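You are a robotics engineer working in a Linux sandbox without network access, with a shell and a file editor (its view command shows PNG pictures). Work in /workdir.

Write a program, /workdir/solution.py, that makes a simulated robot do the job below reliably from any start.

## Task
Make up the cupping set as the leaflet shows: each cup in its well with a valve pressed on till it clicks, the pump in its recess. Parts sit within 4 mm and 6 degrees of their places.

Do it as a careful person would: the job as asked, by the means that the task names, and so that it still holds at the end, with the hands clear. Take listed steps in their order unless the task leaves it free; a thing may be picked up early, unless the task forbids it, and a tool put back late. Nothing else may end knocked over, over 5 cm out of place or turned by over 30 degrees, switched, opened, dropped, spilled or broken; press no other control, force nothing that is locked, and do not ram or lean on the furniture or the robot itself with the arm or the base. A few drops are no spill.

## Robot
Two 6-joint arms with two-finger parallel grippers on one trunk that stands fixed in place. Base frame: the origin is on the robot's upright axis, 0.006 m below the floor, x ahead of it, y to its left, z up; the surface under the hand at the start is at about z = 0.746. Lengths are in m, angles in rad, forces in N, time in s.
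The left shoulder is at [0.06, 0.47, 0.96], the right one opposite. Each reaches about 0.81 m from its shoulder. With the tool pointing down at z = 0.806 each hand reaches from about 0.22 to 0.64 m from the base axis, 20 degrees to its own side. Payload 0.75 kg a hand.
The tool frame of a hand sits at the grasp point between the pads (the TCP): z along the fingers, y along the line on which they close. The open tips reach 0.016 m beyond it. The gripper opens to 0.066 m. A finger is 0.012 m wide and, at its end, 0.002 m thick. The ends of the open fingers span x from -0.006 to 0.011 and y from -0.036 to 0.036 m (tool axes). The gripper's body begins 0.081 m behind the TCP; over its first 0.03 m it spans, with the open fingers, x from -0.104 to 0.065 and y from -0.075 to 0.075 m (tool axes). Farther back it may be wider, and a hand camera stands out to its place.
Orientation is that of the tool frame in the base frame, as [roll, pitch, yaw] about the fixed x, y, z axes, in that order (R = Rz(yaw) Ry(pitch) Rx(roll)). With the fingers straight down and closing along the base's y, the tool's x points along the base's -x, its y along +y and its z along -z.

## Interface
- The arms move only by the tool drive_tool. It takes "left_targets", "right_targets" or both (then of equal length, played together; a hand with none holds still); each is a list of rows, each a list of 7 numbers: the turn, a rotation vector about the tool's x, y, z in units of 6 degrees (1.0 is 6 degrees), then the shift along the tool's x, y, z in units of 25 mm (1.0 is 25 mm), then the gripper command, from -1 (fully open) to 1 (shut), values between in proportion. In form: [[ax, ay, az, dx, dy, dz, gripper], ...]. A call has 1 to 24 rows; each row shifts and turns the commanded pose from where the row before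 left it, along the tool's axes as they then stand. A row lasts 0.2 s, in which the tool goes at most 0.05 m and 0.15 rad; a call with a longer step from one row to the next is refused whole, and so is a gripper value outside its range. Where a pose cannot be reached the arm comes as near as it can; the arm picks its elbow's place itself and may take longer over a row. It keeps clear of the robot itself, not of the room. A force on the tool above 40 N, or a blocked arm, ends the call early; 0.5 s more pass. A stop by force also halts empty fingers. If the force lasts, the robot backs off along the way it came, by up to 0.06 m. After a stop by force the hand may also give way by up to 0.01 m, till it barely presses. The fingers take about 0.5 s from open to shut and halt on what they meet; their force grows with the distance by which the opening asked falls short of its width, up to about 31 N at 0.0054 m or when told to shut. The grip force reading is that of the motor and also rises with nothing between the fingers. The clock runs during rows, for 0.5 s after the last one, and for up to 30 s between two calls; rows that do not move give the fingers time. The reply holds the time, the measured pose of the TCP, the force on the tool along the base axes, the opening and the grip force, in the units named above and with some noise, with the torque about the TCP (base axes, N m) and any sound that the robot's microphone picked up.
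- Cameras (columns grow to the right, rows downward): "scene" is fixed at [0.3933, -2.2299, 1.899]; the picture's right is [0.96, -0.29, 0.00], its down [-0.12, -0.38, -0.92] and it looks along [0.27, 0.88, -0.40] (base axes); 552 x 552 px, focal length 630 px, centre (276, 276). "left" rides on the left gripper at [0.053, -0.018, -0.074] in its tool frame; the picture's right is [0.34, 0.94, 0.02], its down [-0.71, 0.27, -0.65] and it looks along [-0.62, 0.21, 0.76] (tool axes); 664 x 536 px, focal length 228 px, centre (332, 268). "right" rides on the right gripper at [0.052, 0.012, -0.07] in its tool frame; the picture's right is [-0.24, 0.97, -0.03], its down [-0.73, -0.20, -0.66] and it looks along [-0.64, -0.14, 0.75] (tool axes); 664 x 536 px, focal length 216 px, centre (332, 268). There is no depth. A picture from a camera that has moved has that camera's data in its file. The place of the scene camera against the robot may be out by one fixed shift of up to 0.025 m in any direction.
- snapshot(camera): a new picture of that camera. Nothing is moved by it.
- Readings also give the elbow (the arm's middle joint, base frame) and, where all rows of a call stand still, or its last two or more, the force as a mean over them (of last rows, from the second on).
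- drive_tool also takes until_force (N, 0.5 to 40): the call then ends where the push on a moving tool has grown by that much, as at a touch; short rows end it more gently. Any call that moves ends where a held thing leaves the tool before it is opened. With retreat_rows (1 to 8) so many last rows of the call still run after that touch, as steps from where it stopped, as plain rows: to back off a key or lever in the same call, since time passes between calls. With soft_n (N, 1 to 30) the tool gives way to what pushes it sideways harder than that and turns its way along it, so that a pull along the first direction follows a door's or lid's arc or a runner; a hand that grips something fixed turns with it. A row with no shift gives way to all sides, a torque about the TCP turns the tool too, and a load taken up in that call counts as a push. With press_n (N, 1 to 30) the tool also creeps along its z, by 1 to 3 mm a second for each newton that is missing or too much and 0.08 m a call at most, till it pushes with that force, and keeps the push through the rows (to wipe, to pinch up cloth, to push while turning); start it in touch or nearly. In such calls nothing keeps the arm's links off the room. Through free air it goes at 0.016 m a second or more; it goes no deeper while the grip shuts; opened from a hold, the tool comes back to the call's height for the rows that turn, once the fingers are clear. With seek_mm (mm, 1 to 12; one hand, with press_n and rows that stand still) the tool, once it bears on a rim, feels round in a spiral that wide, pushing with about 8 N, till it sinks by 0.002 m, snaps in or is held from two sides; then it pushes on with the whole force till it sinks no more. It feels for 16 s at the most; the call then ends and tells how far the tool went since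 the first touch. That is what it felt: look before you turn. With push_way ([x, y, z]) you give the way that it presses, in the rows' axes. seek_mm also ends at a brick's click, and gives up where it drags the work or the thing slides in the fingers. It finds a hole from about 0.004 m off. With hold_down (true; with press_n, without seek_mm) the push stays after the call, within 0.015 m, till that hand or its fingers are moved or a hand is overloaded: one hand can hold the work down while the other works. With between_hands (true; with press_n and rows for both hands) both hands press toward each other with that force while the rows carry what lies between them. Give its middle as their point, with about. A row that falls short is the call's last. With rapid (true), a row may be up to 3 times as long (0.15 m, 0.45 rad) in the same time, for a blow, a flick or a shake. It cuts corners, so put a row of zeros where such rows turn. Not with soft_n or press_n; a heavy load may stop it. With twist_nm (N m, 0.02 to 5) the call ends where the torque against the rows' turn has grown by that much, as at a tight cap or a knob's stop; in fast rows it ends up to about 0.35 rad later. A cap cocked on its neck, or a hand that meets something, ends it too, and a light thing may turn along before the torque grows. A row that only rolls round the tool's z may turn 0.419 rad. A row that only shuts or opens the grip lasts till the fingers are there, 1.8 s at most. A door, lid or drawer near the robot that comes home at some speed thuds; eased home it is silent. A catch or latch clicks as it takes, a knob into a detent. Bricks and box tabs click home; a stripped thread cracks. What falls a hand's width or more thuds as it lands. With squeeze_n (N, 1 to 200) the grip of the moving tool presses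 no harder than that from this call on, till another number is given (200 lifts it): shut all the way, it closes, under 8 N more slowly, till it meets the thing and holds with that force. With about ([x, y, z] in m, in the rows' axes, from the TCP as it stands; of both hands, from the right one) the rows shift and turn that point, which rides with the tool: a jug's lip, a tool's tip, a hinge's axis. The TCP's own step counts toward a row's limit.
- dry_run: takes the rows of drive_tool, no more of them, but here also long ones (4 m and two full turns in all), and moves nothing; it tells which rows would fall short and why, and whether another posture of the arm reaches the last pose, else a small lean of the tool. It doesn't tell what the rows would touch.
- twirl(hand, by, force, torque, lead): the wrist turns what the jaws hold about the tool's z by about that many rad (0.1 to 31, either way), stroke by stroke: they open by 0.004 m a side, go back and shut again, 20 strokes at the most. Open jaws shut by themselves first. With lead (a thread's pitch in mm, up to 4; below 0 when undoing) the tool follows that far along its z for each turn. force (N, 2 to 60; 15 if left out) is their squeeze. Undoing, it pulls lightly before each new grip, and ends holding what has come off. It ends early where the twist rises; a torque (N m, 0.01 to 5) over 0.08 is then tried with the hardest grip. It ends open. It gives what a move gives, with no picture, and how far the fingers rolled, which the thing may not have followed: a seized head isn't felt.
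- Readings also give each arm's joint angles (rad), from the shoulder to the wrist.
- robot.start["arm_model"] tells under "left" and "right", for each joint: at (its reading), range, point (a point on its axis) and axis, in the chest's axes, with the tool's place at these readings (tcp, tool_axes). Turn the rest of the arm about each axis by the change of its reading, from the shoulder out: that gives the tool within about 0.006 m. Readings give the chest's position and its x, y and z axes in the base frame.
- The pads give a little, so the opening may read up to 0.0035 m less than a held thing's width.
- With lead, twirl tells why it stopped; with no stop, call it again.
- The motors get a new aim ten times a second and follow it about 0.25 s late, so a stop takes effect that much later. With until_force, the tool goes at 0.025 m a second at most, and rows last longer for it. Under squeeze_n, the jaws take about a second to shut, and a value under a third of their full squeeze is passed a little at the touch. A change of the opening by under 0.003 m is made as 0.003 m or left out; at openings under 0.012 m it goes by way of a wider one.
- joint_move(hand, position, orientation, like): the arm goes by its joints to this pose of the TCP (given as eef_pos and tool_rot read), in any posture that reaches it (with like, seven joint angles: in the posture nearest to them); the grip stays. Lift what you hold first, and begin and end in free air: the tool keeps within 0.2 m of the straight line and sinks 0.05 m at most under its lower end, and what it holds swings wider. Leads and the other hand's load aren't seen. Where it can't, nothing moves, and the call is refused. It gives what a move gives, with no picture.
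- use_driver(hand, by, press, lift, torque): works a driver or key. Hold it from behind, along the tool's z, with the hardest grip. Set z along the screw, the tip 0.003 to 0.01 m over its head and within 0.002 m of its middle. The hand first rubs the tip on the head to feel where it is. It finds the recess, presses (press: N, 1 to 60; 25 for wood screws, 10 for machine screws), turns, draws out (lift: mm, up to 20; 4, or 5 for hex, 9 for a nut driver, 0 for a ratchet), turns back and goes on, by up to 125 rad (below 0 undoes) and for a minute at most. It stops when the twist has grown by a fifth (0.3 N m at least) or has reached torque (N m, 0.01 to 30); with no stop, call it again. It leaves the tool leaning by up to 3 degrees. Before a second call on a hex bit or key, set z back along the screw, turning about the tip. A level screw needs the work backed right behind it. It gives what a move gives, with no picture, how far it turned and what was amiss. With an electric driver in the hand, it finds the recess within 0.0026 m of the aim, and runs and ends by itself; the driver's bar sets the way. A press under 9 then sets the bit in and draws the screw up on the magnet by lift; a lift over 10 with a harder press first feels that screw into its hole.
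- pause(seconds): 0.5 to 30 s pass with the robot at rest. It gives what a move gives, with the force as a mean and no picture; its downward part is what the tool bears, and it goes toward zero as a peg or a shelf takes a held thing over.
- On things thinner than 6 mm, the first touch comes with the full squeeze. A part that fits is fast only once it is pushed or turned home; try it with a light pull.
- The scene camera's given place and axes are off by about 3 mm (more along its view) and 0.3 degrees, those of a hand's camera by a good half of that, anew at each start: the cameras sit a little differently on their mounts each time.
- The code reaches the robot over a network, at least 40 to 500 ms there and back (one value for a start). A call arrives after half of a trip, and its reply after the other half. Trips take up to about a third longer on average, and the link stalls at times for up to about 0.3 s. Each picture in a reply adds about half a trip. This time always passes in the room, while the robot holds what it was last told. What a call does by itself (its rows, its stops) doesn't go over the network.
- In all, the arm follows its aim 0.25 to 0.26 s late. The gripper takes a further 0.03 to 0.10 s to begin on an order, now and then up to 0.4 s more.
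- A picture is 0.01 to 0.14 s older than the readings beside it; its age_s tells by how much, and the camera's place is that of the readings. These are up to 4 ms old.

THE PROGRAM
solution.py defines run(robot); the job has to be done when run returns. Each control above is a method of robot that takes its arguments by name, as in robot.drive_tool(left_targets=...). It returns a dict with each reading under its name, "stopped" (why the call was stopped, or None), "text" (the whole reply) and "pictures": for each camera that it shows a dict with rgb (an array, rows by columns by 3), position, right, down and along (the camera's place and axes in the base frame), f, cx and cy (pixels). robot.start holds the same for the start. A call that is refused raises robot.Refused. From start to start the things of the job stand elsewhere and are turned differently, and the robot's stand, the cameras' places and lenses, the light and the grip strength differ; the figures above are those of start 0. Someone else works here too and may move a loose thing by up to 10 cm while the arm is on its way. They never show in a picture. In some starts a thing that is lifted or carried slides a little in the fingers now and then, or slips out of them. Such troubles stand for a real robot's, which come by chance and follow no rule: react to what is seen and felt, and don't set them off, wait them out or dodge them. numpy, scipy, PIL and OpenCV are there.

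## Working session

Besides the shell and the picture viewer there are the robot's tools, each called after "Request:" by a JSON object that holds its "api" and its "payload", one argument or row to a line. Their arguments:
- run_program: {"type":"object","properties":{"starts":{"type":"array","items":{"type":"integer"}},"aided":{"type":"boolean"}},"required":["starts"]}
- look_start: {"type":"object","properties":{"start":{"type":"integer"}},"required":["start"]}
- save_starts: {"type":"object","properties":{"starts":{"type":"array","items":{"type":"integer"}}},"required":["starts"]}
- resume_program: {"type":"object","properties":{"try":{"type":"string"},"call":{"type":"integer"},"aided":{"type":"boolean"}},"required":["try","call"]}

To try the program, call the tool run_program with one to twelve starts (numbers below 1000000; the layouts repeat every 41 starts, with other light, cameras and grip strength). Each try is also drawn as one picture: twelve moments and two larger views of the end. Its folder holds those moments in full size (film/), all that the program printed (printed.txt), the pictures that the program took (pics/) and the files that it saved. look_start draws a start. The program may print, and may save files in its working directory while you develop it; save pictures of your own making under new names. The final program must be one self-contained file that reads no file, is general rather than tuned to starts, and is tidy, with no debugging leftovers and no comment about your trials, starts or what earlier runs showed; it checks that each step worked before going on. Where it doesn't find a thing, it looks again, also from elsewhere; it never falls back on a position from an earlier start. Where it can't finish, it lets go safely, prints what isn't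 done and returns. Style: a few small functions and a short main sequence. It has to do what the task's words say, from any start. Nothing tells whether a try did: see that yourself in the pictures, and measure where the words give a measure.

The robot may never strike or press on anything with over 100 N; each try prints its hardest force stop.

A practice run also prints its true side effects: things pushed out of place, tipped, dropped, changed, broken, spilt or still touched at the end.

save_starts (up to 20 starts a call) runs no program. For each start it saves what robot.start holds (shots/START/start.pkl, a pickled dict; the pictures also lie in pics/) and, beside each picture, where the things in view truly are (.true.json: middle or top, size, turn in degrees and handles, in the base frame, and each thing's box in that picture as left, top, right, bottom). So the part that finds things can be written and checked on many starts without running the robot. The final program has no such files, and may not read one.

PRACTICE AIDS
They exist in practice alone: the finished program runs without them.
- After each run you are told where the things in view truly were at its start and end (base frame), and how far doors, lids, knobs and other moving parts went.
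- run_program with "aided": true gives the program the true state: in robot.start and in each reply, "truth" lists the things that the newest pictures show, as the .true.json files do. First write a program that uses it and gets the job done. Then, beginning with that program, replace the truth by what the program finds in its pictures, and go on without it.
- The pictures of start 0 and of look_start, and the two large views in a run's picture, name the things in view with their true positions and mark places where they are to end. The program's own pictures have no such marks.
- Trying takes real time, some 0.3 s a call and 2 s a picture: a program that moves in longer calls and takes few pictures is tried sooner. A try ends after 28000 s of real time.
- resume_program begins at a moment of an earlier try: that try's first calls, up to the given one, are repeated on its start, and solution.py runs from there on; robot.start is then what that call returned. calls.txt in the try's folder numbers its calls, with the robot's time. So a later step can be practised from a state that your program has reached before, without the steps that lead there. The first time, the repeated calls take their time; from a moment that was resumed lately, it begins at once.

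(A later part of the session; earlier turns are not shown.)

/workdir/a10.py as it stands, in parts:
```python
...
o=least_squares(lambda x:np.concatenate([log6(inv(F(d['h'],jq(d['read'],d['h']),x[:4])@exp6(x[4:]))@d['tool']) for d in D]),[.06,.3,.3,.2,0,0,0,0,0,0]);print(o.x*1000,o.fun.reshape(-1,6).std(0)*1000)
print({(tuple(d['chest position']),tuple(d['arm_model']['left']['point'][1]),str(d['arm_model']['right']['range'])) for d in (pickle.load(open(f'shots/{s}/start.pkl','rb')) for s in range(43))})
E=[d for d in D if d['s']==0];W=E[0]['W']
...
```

```bash
cd /workdir; cat > src/10_geometry.py <<'E'
"""Make up the cupping set: the cups into their wells, a valve pressed onto each, the pump into its recess.

Both hand cameras first look at the holder from several sides, which locates it and calibrates the arms' joints.
The parts are found by fitting their outlines to the pictures. Each is then carried to its place, by way of a
free spot where one grip cannot do it, and is measured again in the fingers and once it has been let go.
"""
import itertools

import cv2
import numpy as np
from scipy import ndimage
from scipy.spatial.transform import Rotation

UP = np.array([0., 0., 1.])
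inverse = np.linalg.inv


class Setback(Exception):
    """A step did not work out; the part has to be looked for and tried again."""


# ---------------------------------------------------------------- geometry

def shift(x=0., y=0., z=0.):
    offset = np.stack(np.broadcast_arrays(x, y, z), -1)
    pose = np.tile(np.eye(4), offset.shape[:-1] + (1, 1))
    pose[..., :3, 3] = offset
    return pose


def turn(axis, angle):
    i, j = {'x': (1, 2), 'y': (2, 0), 'z': (0, 1)}[axis]
    pose = np.tile(np.eye(4), np.shape(angle) + (1, 1))
    pose[..., i, i] = pose[..., j, j] = np.cos(angle)
    pose[..., j, i], pose[..., i, j] = np.sin(angle), -np.sin(angle)
    return pose


def frame(position, rotation):
    pose = shift(*position)
    pose[:3, :3] = rotation
    return pose


def nudge(six):
    """The pose for a shift and a rotation vector."""
    return frame(six[:3], cv2.Rodrigues(np.array(six[3:], float))[0])


def difference(start, end):
    """The shift and rotation vector that lead from one pose to another, in the first one's axes."""
    step = inverse(start) @ end
    return np.r_[step[:3, 3], Rotation.from_matrix(step[:3, :3]).as_rotvec()]


def carry(pose, points):
    return np.asarray(points) @ pose[:3, :3].T + pose[:3, 3]


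def length(vectors):
    return np.sqrt(np.square(vectors).sum(-1))


def unit(vectors):
    return vectors / np.maximum(length(vectors), 1e-12)[..., None]


def angle_between(a, b):
    return np.arccos(np.clip((unit(a) * unit(b)).sum(-1), -1, 1))


def grid(*axes):
    return np.stack(np.meshgrid(*axes, indexing='ij'), -1).reshape(-1, len(axes))


def slope(function, at):
    """A function's value and its Jacobian."""
    value = function(at)
    return value, np.array([function(at + step) - value for step in np.eye(len(at)) * 1e-6]).T / 1e-6


def robust_fit(misfit, guess, spread, noise, rounds=3):
    """Least squares that discounts outliers; each unknown is expected within its spread of zero."""
    for _ in range(rounds):
        errors, jacobian = slope(misfit, guess)
        step = np.zeros(len(guess))
        for _ in range(4):
            weighted = jacobian.T / (noise ** 2 + (errors + jacobian @ step) ** 2)
            step = -np.linalg.solve(weighted @ jacobian + np.diag(spread ** -2.),
                                    weighted @ errors + guess / spread ** 2)
        guess = guess + step
    return guess


E
cat > src/20_arm.py <<'E'
# ---------------------------------------------------------------- the arms

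ELBOW_SET, UPPER_ARM, FOREARM, HAND = 0.0596, 0.3, 0.3, 0.1998
FULL_OPENING = 0.066
JOINTS = [0, 1, 3, 4, 5, 6]
PARKED = np.array([0, -0.3, 1.9, 0, 1.45, 0])
STIFFNESS = np.array([400, 420, 420, 100, 135, 50.])    # N m per rad


class Arm:
    """One arm, steered by its true joint angles: the readings plus the calibrated error."""

    def __init__(self, robot, side):
        model = robot.start['arm_model'][side]
        self.robot, self.side, self.reply = robot, side, robot.start
        self.base = shift(*np.round(np.add(robot.start['chest position'], model['point'][1]), 3))
        self.sign = np.array([-1, 1, 1, -1, 1, -1] if side == 'left' else [1] * 6)
        self.low, self.high = np.array(model['range'])[JOINTS].T
        self.given_mount = inverse(self.given_pose()) @ camera_pose(robot.start['pictures'][side])
        self.error, self.mount = np.zeros(6), self.given_mount
        self.command, self.opening = self.reading(), FULL_OPENING
        # Friction leaves a joint this far from its command after it has turned down (first row) or up its range.
        self.lag = np.array([[3, 40, 13, 3, 5, 3], [-3, 5, -2, -3, -3, -3]]) / 1000
        self.part = self.hold = None

    def sensed(self, name):
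        return np.array(self.reply[f'{self.side}_{name}'])

    def reading(self):
        return self.sign * self.sensed('joint angles')[JOINTS]

    def given_pose(self):
        return frame(self.sensed('eef_pos'), Rotation.from_euler('xyz', self.sensed('tool_rot')).as_matrix())

    def joints(self):
        """The true joint angles, sharpened by the tool's pose, which is read more finely."""
        rough = self.reading()
        return self.solve(self.given_pose(), rough, rounds=1) + self.error

    def pose(self):
        return self.forward(self.joints())

    def elbow(self, q):
        return self.base @ turn('z', q[..., 0]) @ turn('y', q[..., 1]) @ shift(ELBOW_SET, 0, UPPER_ARM)

    def forward(self, q):
        return (self.elbow(q) @ turn('y', q[..., 2]) @ shift(z=FOREARM) @ turn('z', q[..., 3])
                @ turn('y', q[..., 4]) @ turn('z', q[..., 5]) @ shift(z=HAND))

    def postures(self, poses):
        """Joint angles for many tool poses, and how awkward each is (infinite if out of reach)."""
        wrist = (inverse(self.base) @ poses @ shift(z=-HAND))[..., :3, 3]
        reach, upper = length(wrist), np.hypot(ELBOW_SET, UPPER_ARM)
        bend = np.arccos(np.clip((reach ** 2 - upper ** 2 - FOREARM ** 2) / (2 * upper * FOREARM), -1, 1))
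        crook = np.arctan2(ELBOW_SET, UPPER_ARM)
        swing = np.arctan2(wrist[..., 1], wrist[..., 0])
        lean = (np.arccos(wrist[..., 2] / reach) - crook
                - np.arctan2(FOREARM * np.sin(bend), upper + FOREARM * np.cos(bend)))
        rest = turn('y', -lean - bend - crook) @ turn('z', -swing) @ poses
        twist = np.arctan(rest[..., 1, 2] / (rest[..., 0, 2] + 1e-12))
        rest = turn('z', -twist) @ rest
        pitch, roll = np.arctan2(rest[..., 0, 2], rest[..., 2, 2]), np.arctan2(rest[..., 1, 0], rest[..., 1, 1])
        q = np.stack([swing, lean, bend + crook, twist, pitch, roll], -1)
        spare = np.minimum(q - self.error - self.low, self.high - q + self.error).min(-1)
        cost = twist ** 2 + 0.04 * roll ** 2 + 3 * np.maximum(0, 0.6 - bend) + 3 * np.maximum(0, 0.15 - spare)
        return q, np.where((spare > 0.02) & (bend > 0.2), cost, np.inf)

    def solve(self, goal, q=None, hold=np.eye(4), any_spin=False, rounds=12):
        """The nearest joint angles that bring a frame held in the tool to the goal."""
        q = self.joints() if q is None else q
        weights = np.array([1, 1, 1, 0.1, 0.1, 0 if any_spin else 0.1])
        damping = np.diag([1, 1, 1, 400 if any_spin else 10, 1, 1]) * 1e-5
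        for _ in range(rounds):
            error, jacobian = slope(lambda at: weights * difference(goal, self.forward(at) @ hold), q)
            step = np.linalg.solve(jacobian.T @ jacobian + damping, jacobian.T @ error)
            q = q - step / max(1, abs(step).max() / 0.15)
        return q

    def rows(self, start, end, stride):
        """Rows for drive_tool that lead from one joint command to another."""
        for count in itertools.count(1):
            poses = self.forward(np.linspace(start, end, count + 1))
            steps = np.array([difference(a, b) for a, b in zip(poses, poses[1:])])
            if length(steps[:, :3]).max() < stride and length(steps[:, 3:]).max() < 0.14:
                return np.c_[steps[:, 3:] / np.radians(6), steps[:, :3] / 0.025].tolist()

    def drive(self, rows, **options):
        grip = float(np.clip(1 - 2 * self.opening / FULL_OPENING, -1, 1))
        for first in range(0, len(rows), 24):
            targets = [row + [grip] for row in rows[first:first + 24]]
            self.reply = self.robot.drive_tool(**{f'{self.side}_targets': targets}, **options)
            if self.reply['stopped']:
                self.command = self.joints() - self.error
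                raise Setback(self.reply['stopped'])

    def move(self, *waypoints, stride=0.04, learn=0.5):
        """Go through joint angles, each joint commanded beyond its aim by what its friction holds it back."""
        rows, here = [], self.joints()
        for goal in waypoints:
            moving, rising = abs(goal - here) > 0.0004, (goal > here).astype(int)
            lead = -self.error - self.lag[rising, range(6)]
            taut, end = (np.clip(np.where(moving, q + lead, self.command), self.low + 0.003, self.high - 0.003)
                         for q in (here, goal))
            rows += self.rows(self.command, taut, 0.045) + self.rows(taut, end, stride)
            self.command, here = end, goal
        self.drive(rows + [[0] * 6])
        lag = self.joints() - self.error - self.command
        if abs(here[4]) < 0.3:
            lag[[3, 5]] = (lag[3] + lag[5]) / 2
        if abs(lag).max() > 0.13:
            raise Setback(f'the {self.side} arm fell short of its aim')
        self.lag[rising, range(6)] += learn * moving * (lag - self.lag[rising, range(6)])

    def place(self, goal, hold=np.eye(4), any_spin=False, within=0.001, tries=3, stride=0.01):
        """Bring a frame held in the tool to the goal, correcting by the readings."""
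        for _ in range(tries):
            self.move(self.solve(goal, hold=hold, any_spin=any_spin), stride=stride, learn=0.8)
            if length(((self.pose() @ hold)[:3, 3] - goal[:3, 3]) * [1, 1, 0.5]) < within:
                return

    def push(self, force):
        """Add to the push of the tool (N, base axes) by loading each joint with its share."""
        _, jacobian = slope(lambda q: carry(self.forward(q), PINCH), self.joints())
        start, self.command = self.command, self.command + jacobian.T @ force / STIFFNESS
        self.drive(self.rows(start, self.command, 0.01))

    def open_to(self, opening, **options):
        self.opening = opening
        self.drive([[0] * 6] * 3, **options)

    def reset(self):
        """Park by an absolute move, after which the commanded pose is known."""
        pose = self.forward(PARKED)
        self.reply = self.robot.joint_move(
            hand=self.side, position=pose[:3, 3].tolist(), like=np.insert(self.sign * PARKED, 2, 0).tolist(),
            orientation=Rotation.from_matrix(pose[:3, :3]).as_euler('xyz').tolist())
        self.command = self.reading() if self.reply['stopped'] else PARKED

    def look(self):
        return View(self, self.robot.snapshot(camera=self.side)['pictures'][self.side])


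# A finger's cross-sections in the tool frame: z, least and greatest x, inner and outer y beyond half the opening.
FINGER = np.array([[15.5, -1, 8.5, 0, 2], [7, -4, 11, 0.5, 4], [-40, -21, 25, 4, 16], [-52, -26, 32, 5, 21],
                   [-66, -26, 32, 5, 25]]) / 1000
PINCH = np.array([0.0035, 0, 0.008])


def finger_points(opening, heights):
    """The corners of both fingers at these heights, as [finger, height, corner]."""
    least, most, inner, outer = (np.interp(heights, FINGER[::-1, 0], column) for column in FINGER[::-1, 1:].T)
    return np.array([[[x, side * (opening / 2 + y), heights] for x in (least, most) for y in (inner, outer)]
                     for side in (-1, 1)]).transpose(0, 3, 1, 2)


def box_points(low, high, step=0.018):
    points = grid(*(np.linspace(a, b, int((b - a) / step) + 2) for a, b in zip(low, high)))
    return points[((points == low) | (points == high)).any(1)]


HAND_BODY = np.vstack([box_points((-0.033, -0.075, -0.11), (0.033, 0.075, -0.075)),       # rail
                       box_points((-0.045, -0.04, -0.2), (0.045, 0.04, -0.12), 0.04),     # motor
                       box_points((-0.105, -0.026, -0.13), (-0.045, 0.026, -0.081)),      # bracket
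                       box_points((0.04, -0.033, -0.11), (0.068, 0.033, -0.068))])        # camera


E
cat > src/30_vision.py <<'E'
# ---------------------------------------------------------------- pictures

# What each kind of surface is richer in than the things around it.
TINTS = {
    'light': lambda r, g, b: g,
    'dark': lambda r, g, b: -g,
    'wood': lambda r, g, b: 2 * r - 3 * g,
    'clear': lambda r, g, b: 400 * (b + 10) / (np.maximum(r, g) + 10),
    'white': lambda r, g, b: r + b - g,
    'red': lambda r, g, b: r - g,
    'yellow': lambda r, g, b: g - b,
    'teal': lambda r, g, b: b - r,
}


def camera_pose(picture):
    axes = Rotation.from_matrix(np.c_[picture['right'], picture['down'], picture['along']])
    return frame(picture['position'], axes.as_matrix())


class View:
    """A hand camera's picture with the camera's pose."""

    def __init__(self, arm, picture):
        self.arm, self.reading, self.given = arm, arm.reading(), camera_pose(picture)
        self.focal, self.centre = picture['f'], np.array([picture['cx'], picture['cy']]) - 0.5
        self.image = cv2.GaussianBlur(np.asarray(picture['rgb'], np.float32), (0, 0), 0.7)
        self.pose = self.calibrated(arm.error, arm.mount)
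        self.open = self.beside_fingers(float(arm.sensed('opening')))

    def calibrated(self, error, mount):
        true, read = self.arm.forward(np.array([self.reading + error, self.reading]))
        return true @ inverse(read) @ self.given @ inverse(self.arm.given_mount) @ mount

    def beside_fingers(self, opening):
        """1 where the picture shows the room, 0 where it shows the hand itself."""
        hand = np.zeros(self.image.shape[:2], np.uint8)
        for finger in finger_points(opening, FINGER[:, 0]):
            for ends in zip(finger, finger[1:]):
                corners = self.project(np.vstack(ends), self.arm.mount).astype(np.int32)
                cv2.fillConvexPoly(hand, cv2.convexHull(corners), 1)
        hand[-len(hand) // 6:] = 1
        dark = cv2.dilate(hand, np.ones((25, 25))) & (self.image.max(2) < 55)
        seen = 1 - (cv2.dilate(dark, np.ones((5, 5))) | cv2.erode(hand, np.ones((15, 15))))
        return np.pad(seen[3:-3, 3:-3], 3).astype(np.float32)

    def project(self, points, pose=None):
        pose = self.pose if pose is None else pose
        seen = (points - pose[:3, 3]) @ pose[:3, :3]
        return seen[..., :2] / np.maximum(seen[..., 2:], 0.003) * self.focal + self.centre

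    def sample(self, pixels, layer=None):
        layer = self.image if layer is None else layer
        places = pixels.astype(np.float32).reshape(len(pixels), -1, 2)
        return cv2.remap(layer, places, None, cv2.INTER_LINEAR).reshape(pixels.shape[:-1] + layer.shape[2:])

    def shows(self, pixels):
        return self.sample(pixels, self.open) > 0.99

    def tint(self, pixels, name):
        return TINTS[name](*np.moveaxis(self.sample(pixels), -1, 0))

    def edges(self, outline, reach):
        """Look across each point of an outline for the place where its tint falls away.

        Gives the points whose edge was found, its pixels, their outward normals, and how many were in sight.
        """
        found, in_sight = [np.zeros((0, 7))], 0
        steps = np.arange(-reach - 1, reach + 1.01, 0.5)
        for points, normals, name in outline:
            if not len(points):
                continue
            pixels = self.project(points)
            values = self.tint(pixels[:, None] + steps[:, None] * normals[:, None], name)
            fall = values[:, :-2] - values[:, 2:]
            peaks = fall[:, 1:-1] * (fall[:, 1:-1] >= fall[:, 2:]) * (fall[:, 1:-1] > fall[:, :-2])
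            best, each = (peaks * np.exp(-0.5 * (steps[2:-2] / reach) ** 2)).argmax(1), range(len(points))
            before, peak, after = (fall[each, best + k] for k in range(3))
            across = steps[best + 2] + np.clip((before - after) / np.minimum(before - 2 * peak + after, -1e-6), -1, 1) / 4
            edge = pixels + across[:, None] * normals
            visible = self.shows(pixels) & self.shows(edge)
            found.append(np.c_[points, edge, normals][visible & (peaks[each, best] > 4)])
            in_sight += visible.sum()
        return *np.split(np.vstack(found), [3, 5], axis=1), in_sight

    def misfit(self, edges, moved=np.eye(4), pose=None):
        points, pixels, normals, _ = edges
        return ((self.project(carry(moved, points), pose) - pixels) * normals).sum(1)

    def agreement(self, outline, within=1.0):
        """How many points of an outline lie on an edge, and how many are in sight."""
        edges = self.edges(outline, 3)
        return np.array([(abs(self.misfit(edges)) < within).sum(), edges[3]])


# ---------------------------------------------------------------- the holder

# The holder's frame lies in the middle of its top, x along the wells from the broadest, y away from the recess.
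HOLDER = np.array([0.158, 0.085, 0.022])
WELLS = np.array([[-115, 40, 29], [-45.5, 40, 26], [18, 40, 23], [75.5, 40, 20], [127, 40, 17]]) / 1000
RECESS = np.array([[-94, -60], [72, -60], [72, -74], [96, -74], [96, -14], [72, -14], [72, -28], [-94, -28]]) / 1000
DEPTH = 0.013


def along_polygon(corners, step=0.005):
    """Points along a counter-clockwise polygon in the plane z = 0, and their outward normals."""
    points, normals = [], []
    for a, b in zip(corners, np.roll(corners, -1, 0)):
        count = max(1, int(length(b - a) / step))
        points += [[*(a + (b - a) * (k + 0.5) / count), 0] for k in range(count)]
        normals += [np.cross([*unit(b - a), 0], UP)] * count
    return np.array(points), np.array(normals)


def circle(count):
    angles = np.arange(count) * 2 * np.pi / count
    return np.c_[np.cos(angles), np.sin(angles)]


BORDER = along_polygon(HOLDER[:2] * [[-1, -1], [1, -1], [1, 1], [-1, 1]])
RIMS = [np.vstack(both) for both in zip(along_polygon(RECESS),
                                        *(along_polygon(well[:2] + 1.009 * well[2] * circle(32)) for well in WELLS))]


def inside_hollows(points):
    """How far points of the holder's frame lie inside a well or the recess, seen from above."""
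    flat = points[..., None, :2]
    slots = np.minimum(flat - RECESS[[0, 2]], [[RECESS[4, 0], RECESS[6, 1]], RECESS[4]] - flat).min(-1)
    return np.maximum((WELLS[:, 2] - length(flat - WELLS[:, :2])).max(-1), slots.max(-1))


def holder_outline(view, holder):
    """The holder's edges that show from a view, as (points, outward normals in the picture, tint)."""
    eye = carry(inverse(holder), view.pose[:3, 3])
    (border, outward), (rim, wall) = BORDER, RIMS
    facing = ((eye - border) * outward).sum(1) > 0
    floor = rim - DEPTH * UP
    behind_rim = inside_hollows(rim + (rim - eye) * DEPTH / eye[2])
    floor_shows = (inside_hollows(floor + (eye - floor) * DEPTH / (eye[2] + DEPTH)) > 0.002) & (behind_rim < -0.002)
    outline = []
    for points, normals, chosen, name in ((border, outward, ~facing, 'wood'), (border, outward, facing, 'light'),
                                          (rim, wall, behind_rim > 0.002, 'light'),
                                          (rim, wall, behind_rim < -0.002, 'dark'),
                                          (floor, wall, floor_shows, 'light')):
        points, normals = carry(holder, points[chosen]), normals[chosen] @ holder[:3, :3].T
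        along = unit(view.project(points + 1e-4 * np.cross(UP, normals)) - view.project(points))
        outline.append((points, along[:, ::-1] * [-1, 1], name))
    return outline


def align(view, holder, reaches, spread):
    """Correct a view's pose by the holder's edges; gives the share of them that then fit."""
    start, change = view.pose, np.zeros(6)
    for reach in reaches:
        edges = view.edges(holder_outline(view, holder), reach)
        change = robust_fit(lambda six: view.misfit(edges, pose=start @ nudge(six)), change,
                            np.repeat(spread, 3), reach / 5, rounds=2)
        view.pose = start @ nudge(change)
    fitting, in_sight = view.agreement(holder_outline(view, holder))
    return fitting / max(in_sight, 150)


def holder_guesses(view, height):
    """Likely (camera pose, holder pose) pairs for a view whose camera may lean some degrees from its given pose."""
    cell, start, guesses = 0.005, view.pose, []
    xs, ys, local = np.arange(0.05, 0.95, cell), np.arange(-0.75, 0.75, cell), np.arange(-38, 39) * cell
    stencils = {}
    for yaw in np.radians(np.arange(-180, 180, 6)):
        points = carry(turn('z', -yaw), grid(local, local, [0])).reshape(len(local), len(local), 3)
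        beyond = (abs(points[..., :2]) - HOLDER[:2]).max(-1)
        hollow, rim = inside_hollows(points) > 0, (beyond > 0) & (beyond < 0.02)
        top = (beyond <= 0) & ~hollow
        stencils[yaw] = (1.3 * hollow / hollow.sum() + 0.7 * rim / rim.sum() - 2 * top / top.sum()).astype(np.float32)
    for lean in grid([-0.09, 0, 0.09], [-0.09, 0, 0.09], [0]):
        pose = frame(start[:3, 3], nudge([0, 0, 0, *lean])[:3, :3] @ start[:3, :3])
        pixels = view.project(grid(xs, ys, [height]).reshape(len(xs), len(ys), 3), pose)
        light, shown = np.log(view.tint(pixels, 'light') + 30), view.shows(pixels)
        light = np.tanh(4 * (light - np.median(light[shown]) + 0.15)) * shown
        for yaw, stencil in stencils.items():
            _, score, _, (j, i) = cv2.minMaxLoc(cv2.matchTemplate(light, stencil, cv2.TM_CCORR))
            guesses.append((score, pose, shift(xs[i + 38], ys[j + 38], height) @ turn('z', yaw)))
    return [guess[1:] for guess in sorted(guesses, key=lambda guess: -guess[0])[:6]]


def sight_holder(view, expected=None):
    """The camera's pose in the holder's frame, or None if the picture does not show the holder."""
    start, best, result = view.pose, 0.55, None
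    for search in (False, True):
        if search:
            guesses = holder_guesses(view, 0.765 if expected is None else expected[2, 3])
        else:
            guesses = [] if expected is None else [(start, expected)]
        for view.pose, holder in guesses:
            share = align(view, holder, (14, 10, 7, 5, 3, 2, 2), (0.05, 0.2))
            if share > best:
                best, result = share, inverse(holder) @ view.pose
            if share > 0.8:
                break
        view.pose = start
        if best > 0.7:
            break
    return result


def calibrate(arms, sightings):
    """Fit the joints' errors, the cameras' mounts and the holder's pose to (view, camera in holder) pairs."""
    view, seen_from = sightings[0]
    rough = view.pose @ inverse(seen_from)
    rough = shift(*rough[:3, 3]) @ turn('z', np.arctan2(rough[1, 0], rough[0, 0]))

    def unpack(values):
        fixes = {arm: (row[:6], nudge(row[6:]) @ arm.given_mount) for arm, row in zip(arms, values[4:].reshape(2, 12))}
        return rough @ shift(*values[:3]) @ turn('z', values[3]), fixes

    def misfit(values):
        holder, fixes = unpack(values)
        return np.concatenate([difference(holder, view.calibrated(*fixes[view.arm]) @ inverse(seen_from))
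                               / np.repeat([0.0015, 0.006], 3) / length(seen_from[:3, 3])
                               for view, seen_from in sightings])

    spread = np.r_[0.2, 0.2, 0.2, 0.5, np.tile([0.03, 0.005, 0.006, 0.08, 0.02, 0.06] + [0.0015] * 3 + [0.003] * 3, 2)]
    values = robust_fit(lambda at: misfit(at) / 30, np.zeros(28), spread * 30, 1)
    holder, fixes = unpack(robust_fit(lambda at: misfit(at) / 3, values, spread * 3, 1, rounds=2))
    for arm in arms:
        arm.error, arm.mount = fixes[arm]
    return holder


E
cat > t1.py <<'E'
import pickle,time,glob
exec(''.join(open(f).read() for f in sorted(glob.glob('src/[123]0*.py'))))
np.set_printoptions(precision=1,suppress=True,linewidth=220)
class R: pass
for s in(0,10,22,16):
    L=pickle.load(open(f'runs/006_start{s}/log.pkl','rb'));robot=R();robot.start=L[0];A={h:Arm(robot,h) for h in('left','right')};S=[];t=time.time()
    for r in [r for r in L if r.get('tag')=='cal'][::3]:
        h=list(r['pictures'])[0];A[h].reply=r['read'];v=View(A[h],r['pictures'][h]);x=sight_holder(v)
        if x is not None:S.append((v,x))
        q=A[h].joints();assert abs(A[h].postures(A[h].forward(q))[0]-q).max()<1e-6
    t1=time.time();H=calibrate(list(A.values()),S)
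    print(s,len(S),t1-t,time.time()-t1,H[:3,3]*1000,np.degrees(np.arctan2(H[1,0],H[0,0])),L[0]['truth'][0]['centre'],L[0]['truth'][0]['yaw'],[a.error*1000 for a in A.values()])
    print(np.array([difference(H,v.calibrated(v.arm.error,v.arm.mount)@inverse(x)) for v,x in S]).std(0)*1000)
E
python3 t1.py
```

```text
0 11 7.361443519592285 0.3284013271331787 [522.9 122.2 767.7] -81.31629115372573 [0.522, 0.124, 0.757] -81.0 [array([ 20.2,  -4.6,   0.9, -57. ,   2.4,  57.4]), array([  5.4,   3.8,   0.6, -28.3,  -3.4,  69.3])]
[0.3 0.1 0.4 2.1 0.4 0.4]
10 12 7.502232551574707 0.3311622142791748 [553.4 -61.6 761.8] -92.63284752477695 [0.549, -0.066, 0.749] -93.0 [array([-11.4,  -2.2,  -0.1,  46.5, -12.2,  -0.7]), array([ -8.2,  -2.3,  -8.1,  47.8, -18.4, -68.2])]
[0.3 0.2 0.2 3.2 1.  0.8]
22 12 7.079071044921875 0.3203723430633545 [390.8  -9.5 758.1] -94.11989720191767 [0.388, -0.009, 0.744] -94.0 [array([-33.7,   6.6, -12. , 106.6, -19.2,  24. ]), array([-12.4,  -0.5,  -2.9,   7.8,  10.4,  69.6])]
[0.5 0.5 0.5 3.9 2.4 1.2]
16 12 6.932621717453003 0.3851134777069092 [520.8 -39.2 766.9] -95.44509503140263 [0.523, -0.038, 0.755] -95.0 [array([  49.4,   -4.5,   -1.5, -127.6,   31.7,   27.6]), array([  3.7,  -3. ,   3.9, -12.9,  10.2, -12.4])]
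[0.2 0.3 0.4 2.4 1.6 1.3]
```

```bash
cd /workdir && ls && cat src/10_geometry.py src/20_arm.py
```

```text
a1.py
a10.py
a11.py
a2.py
a3.py
a4.py
a5.py
a6.py
a7.py
a8.py
a9.py
cal.pkl
close0.pkl
lay.py
mont.py
pics
runs
shots
solution.py
src
start0
t1.py
xlib.py
zoom.py
"""Make up the cupping set: the cups into their wells, a valve pressed onto each, the pump into its recess.

Both hand cameras first look at the holder from several sides, which locates it and calibrates the arms' joints.
The parts are found by fitting their outlines to the pictures. Each is then carried to its place, by way of a
free spot where one grip cannot do it, and is measured again in the fingers and once it has been let go.
"""
import itertools

import cv2
import numpy as np
from scipy import ndimage
from scipy.spatial.transform import Rotation

UP = np.array([0., 0., 1.])
inverse = np.linalg.inv


class Setback(Exception):
    """A step did not work out; the part has to be looked for and tried again."""


# ---------------------------------------------------------------- geometry

def shift(x=0., y=0., z=0.):
    offset = np.stack(np.broadcast_arrays(x, y, z), -1)
    pose = np.tile(np.eye(4), offset.shape[:-1] + (1, 1))
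    pose[..., :3, 3] = offset
    return pose


def turn(axis, angle):
    i, j = {'x': (1, 2), 'y': (2, 0), 'z': (0, 1)}[axis]
    pose = np.tile(np.eye(4), np.shape(angle) + (1, 1))
    pose[..., i, i] = pose[..., j, j] = np.cos(angle)
    pose[..., j, i], pose[..., i, j] = np.sin(angle), -np.sin(angle)
    return pose


def frame(position, rotation):
    pose = shift(*position)
    pose[:3, :3] = rotation
    return pose


def nudge(six):
    """The pose for a shift and a rotation vector."""
    return frame(six[:3], cv2.Rodrigues(np.array(six[3:], float))[0])


def difference(start, end):
    """The shift and rotation vector that lead from one pose to another, in the first one's axes."""
    step = inverse(start) @ end
    return np.r_[step[:3, 3], Rotation.from_matrix(step[:3, :3]).as_rotvec()]


def carry(pose, points):
    return np.asarray(points) @ pose[:3, :3].T + pose[:3, 3]


def length(vectors):
    return np.sqrt(np.square(vectors).sum(-1))


def unit(vectors):
    return vectors / np.maximum(length(vectors), 1e-12)[..., None]


def angle_between(a, b):
    return np.arccos(np.clip((unit(a) * unit(b)).sum(-1), -1, 1))


def grid(*axes):
    return np.stack(np.meshgrid(*axes, indexing='ij'), -1).reshape(-1, len(axes))


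def slope(function, at):
    """A function's value and its Jacobian."""
    value = function(at)
    return value, np.array([function(at + step) - value for step in np.eye(len(at)) * 1e-6]).T / 1e-6


def robust_fit(misfit, guess, spread, noise, rounds=3):
    """Least squares that discounts outliers; each unknown is expected within its spread of zero."""
    for _ in range(rounds):
        errors, jacobian = slope(misfit, guess)
        step = np.zeros(len(guess))
        for _ in range(4):
            weighted = jacobian.T / (noise ** 2 + (errors + jacobian @ step) ** 2)
            step = -np.linalg.solve(weighted @ jacobian + np.diag(spread ** -2.),
                                    weighted @ errors + guess / spread ** 2)
        guess = guess + step
    return guess


# ---------------------------------------------------------------- the arms

ELBOW_SET, UPPER_ARM, FOREARM, HAND = 0.0596, 0.3, 0.3, 0.1998
FULL_OPENING = 0.066
JOINTS = [0, 1, 3, 4, 5, 6]
PARKED = np.array([0, -0.3, 1.9, 0, 1.45, 0])
STIFFNESS = np.array([400, 420, 420, 100, 135, 50.])    # N m per rad


class Arm:
    """One arm, steered by its true joint angles: the readings plus the calibrated error."""

    def __init__(self, robot, side):
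        model = robot.start['arm_model'][side]
        self.robot, self.side, self.reply = robot, side, robot.start
        self.base = shift(*np.round(np.add(robot.start['chest position'], model['point'][1]), 3))
        self.sign = np.array([-1, 1, 1, -1, 1, -1] if side == 'left' else [1] * 6)
        self.low, self.high = np.array(model['range'])[JOINTS].T
        self.given_mount = inverse(self.given_pose()) @ camera_pose(robot.start['pictures'][side])
        self.error, self.mount = np.zeros(6), self.given_mount
        self.command, self.opening = self.reading(), FULL_OPENING
        # Friction leaves a joint this far from its command after it has turned down (first row) or up its range.
        self.lag = np.array([[3, 40, 13, 3, 5, 3], [-3, 5, -2, -3, -3, -3]]) / 1000
        self.part = self.hold = None

    def sensed(self, name):
        return np.array(self.reply[f'{self.side}_{name}'])

    def reading(self):
        return self.sign * self.sensed('joint angles')[JOINTS]

    def given_pose(self):
        return frame(self.sensed('eef_pos'), Rotation.from_euler('xyz', self.sensed('tool_rot')).as_matrix())

    def joints(self):
        """The true joint angles, sharpened by the tool's pose, which is read more finely."""
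        rough = self.reading()
        return self.solve(self.given_pose(), rough, rounds=1) + self.error

    def pose(self):
        return self.forward(self.joints())

    def elbow(self, q):
        return self.base @ turn('z', q[..., 0]) @ turn('y', q[..., 1]) @ shift(ELBOW_SET, 0, UPPER_ARM)

    def forward(self, q):
        return (self.elbow(q) @ turn('y', q[..., 2]) @ shift(z=FOREARM) @ turn('z', q[..., 3])
                @ turn('y', q[..., 4]) @ turn('z', q[..., 5]) @ shift(z=HAND))

    def postures(self, poses):
        """Joint angles for many tool poses, and how awkward each is (infinite if out of reach)."""
        wrist = (inverse(self.base) @ poses @ shift(z=-HAND))[..., :3, 3]
        reach, upper = length(wrist), np.hypot(ELBOW_SET, UPPER_ARM)
        bend = np.arccos(np.clip((reach ** 2 - upper ** 2 - FOREARM ** 2) / (2 * upper * FOREARM), -1, 1))
        crook = np.arctan2(ELBOW_SET, UPPER_ARM)
        swing = np.arctan2(wrist[..., 1], wrist[..., 0])
        lean = (np.arccos(wrist[..., 2] / reach) - crook
                - np.arctan2(FOREARM * np.sin(bend), upper + FOREARM * np.cos(bend)))
        rest = turn('y', -lean - bend - crook) @ turn('z', -swing) @ poses
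        twist = np.arctan(rest[..., 1, 2] / (rest[..., 0, 2] + 1e-12))
        rest = turn('z', -twist) @ rest
        pitch, roll = np.arctan2(rest[..., 0, 2], rest[..., 2, 2]), np.arctan2(rest[..., 1, 0], rest[..., 1, 1])
        q = np.stack([swing, lean, bend + crook, twist, pitch, roll], -1)
        spare = np.minimum(q - self.error - self.low, self.high - q + self.error).min(-1)
        cost = twist ** 2 + 0.04 * roll ** 2 + 3 * np.maximum(0, 0.6 - bend) + 3 * np.maximum(0, 0.15 - spare)
        return q, np.where((spare > 0.02) & (bend > 0.2), cost, np.inf)

    def solve(self, goal, q=None, hold=np.eye(4), any_spin=False, rounds=12):
        """The nearest joint angles that bring a frame held in the tool to the goal."""
        q = self.joints() if q is None else q
        weights = np.array([1, 1, 1, 0.1, 0.1, 0 if any_spin else 0.1])
        damping = np.diag([1, 1, 1, 400 if any_spin else 10, 1, 1]) * 1e-5
        for _ in range(rounds):
            error, jacobian = slope(lambda at: weights * difference(goal, self.forward(at) @ hold), q)
            step = np.linalg.solve(jacobian.T @ jacobian + damping, jacobian.T @ error)
            q = q - step / max(1, abs(step).max() / 0.15)
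        return q

    def rows(self, start, end, stride):
        """Rows for drive_tool that lead from one joint command to another."""
        for count in itertools.count(1):
            poses = self.forward(np.linspace(start, end, count + 1))
            steps = np.array([difference(a, b) for a, b in zip(poses, poses[1:])])
            if length(steps[:, :3]).max() < stride and length(steps[:, 3:]).max() < 0.14:
                return np.c_[steps[:, 3:] / np.radians(6), steps[:, :3] / 0.025].tolist()

    def drive(self, rows, **options):
        grip = float(np.clip(1 - 2 * self.opening / FULL_OPENING, -1, 1))
        for first in range(0, len(rows), 24):
            targets = [row + [grip] for row in rows[first:first + 24]]
            self.reply = self.robot.drive_tool(**{f'{self.side}_targets': targets}, **options)
            if self.reply['stopped']:
                self.command = self.joints() - self.error
                raise Setback(self.reply['stopped'])

    def move(self, *waypoints, stride=0.04, learn=0.5):
        """Go through joint angles, each joint commanded beyond its aim by what its friction holds it back."""
        rows, here = [], self.joints()
        for goal in waypoints:
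            moving, rising = abs(goal - here) > 0.0004, (goal > here).astype(int)
            lead = -self.error - self.lag[rising, range(6)]
            taut, end = (np.clip(np.where(moving, q + lead, self.command), self.low + 0.003, self.high - 0.003)
                         for q in (here, goal))
            rows += self.rows(self.command, taut, 0.045) + self.rows(taut, end, stride)
            self.command, here = end, goal
        self.drive(rows + [[0] * 6])
        lag = self.joints() - self.error - self.command
        if abs(here[4]) < 0.3:
            lag[[3, 5]] = (lag[3] + lag[5]) / 2
        if abs(lag).max() > 0.13:
            raise Setback(f'the {self.side} arm fell short of its aim')
        self.lag[rising, range(6)] += learn * moving * (lag - self.lag[rising, range(6)])

    def place(self, goal, hold=np.eye(4), any_spin=False, within=0.001, tries=3, stride=0.01):
        """Bring a frame held in the tool to the goal, correcting by the readings."""
        for _ in range(tries):
            self.move(self.solve(goal, hold=hold, any_spin=any_spin), stride=stride, learn=0.8)
            if length(((self.pose() @ hold)[:3, 3] - goal[:3, 3]) * [1, 1, 0.5]) < within:
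                return

    def push(self, force):
        """Add to the push of the tool (N, base axes) by loading each joint with its share."""
        _, jacobian = slope(lambda q: carry(self.forward(q), PINCH), self.joints())
        start, self.command = self.command, self.command + jacobian.T @ force / STIFFNESS
        self.drive(self.rows(start, self.command, 0.01))

    def open_to(self, opening, **options):
        self.opening = opening
        self.drive([[0] * 6] * 3, **options)

    def reset(self):
        """Park by an absolute move, after which the commanded pose is known."""
        pose = self.forward(PARKED)
        self.reply = self.robot.joint_move(
            hand=self.side, position=pose[:3, 3].tolist(), like=np.insert(self.sign * PARKED, 2, 0).tolist(),
            orientation=Rotation.from_matrix(pose[:3, :3]).as_euler('xyz').tolist())
        self.command = self.reading() if self.reply['stopped'] else PARKED

    def look(self):
        return View(self, self.robot.snapshot(camera=self.side)['pictures'][self.side])


# A finger's cross-sections in the tool frame: z, least and greatest x, inner and outer y beyond half the opening.
FINGER = np.array([[15.5, -1, 8.5, 0, 2], [7, -4, 11, 0.5, 4], [-40, -21, 25, 4, 16], [-52, -26, 32, 5, 21],
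                   [-66, -26, 32, 5, 25]]) / 1000
PINCH = np.array([0.0035, 0, 0.008])


def finger_points(opening, heights):
    """The corners of both fingers at these heights, as [finger, height, corner]."""
    least, most, inner, outer = (np.interp(heights, FINGER[::-1, 0], column) for column in FINGER[::-1, 1:].T)
    return np.array([[[x, side * (opening / 2 + y), heights] for x in (least, most) for y in (inner, outer)]
                     for side in (-1, 1)]).transpose(0, 3, 1, 2)


def box_points(low, high, step=0.018):
    points = grid(*(np.linspace(a, b, int((b - a) / step) + 2) for a, b in zip(low, high)))
    return points[((points == low) | (points == high)).any(1)]


HAND_BODY = np.vstack([box_points((-0.033, -0.075, -0.11), (0.033, 0.075, -0.075)),       # rail
                       box_points((-0.045, -0.04, -0.2), (0.045, 0.04, -0.12), 0.04),     # motor
                       box_points((-0.105, -0.026, -0.13), (-0.045, 0.026, -0.081)),      # bracket
                       box_points((0.04, -0.033, -0.11), (0.068, 0.033, -0.068))])        # camera
```

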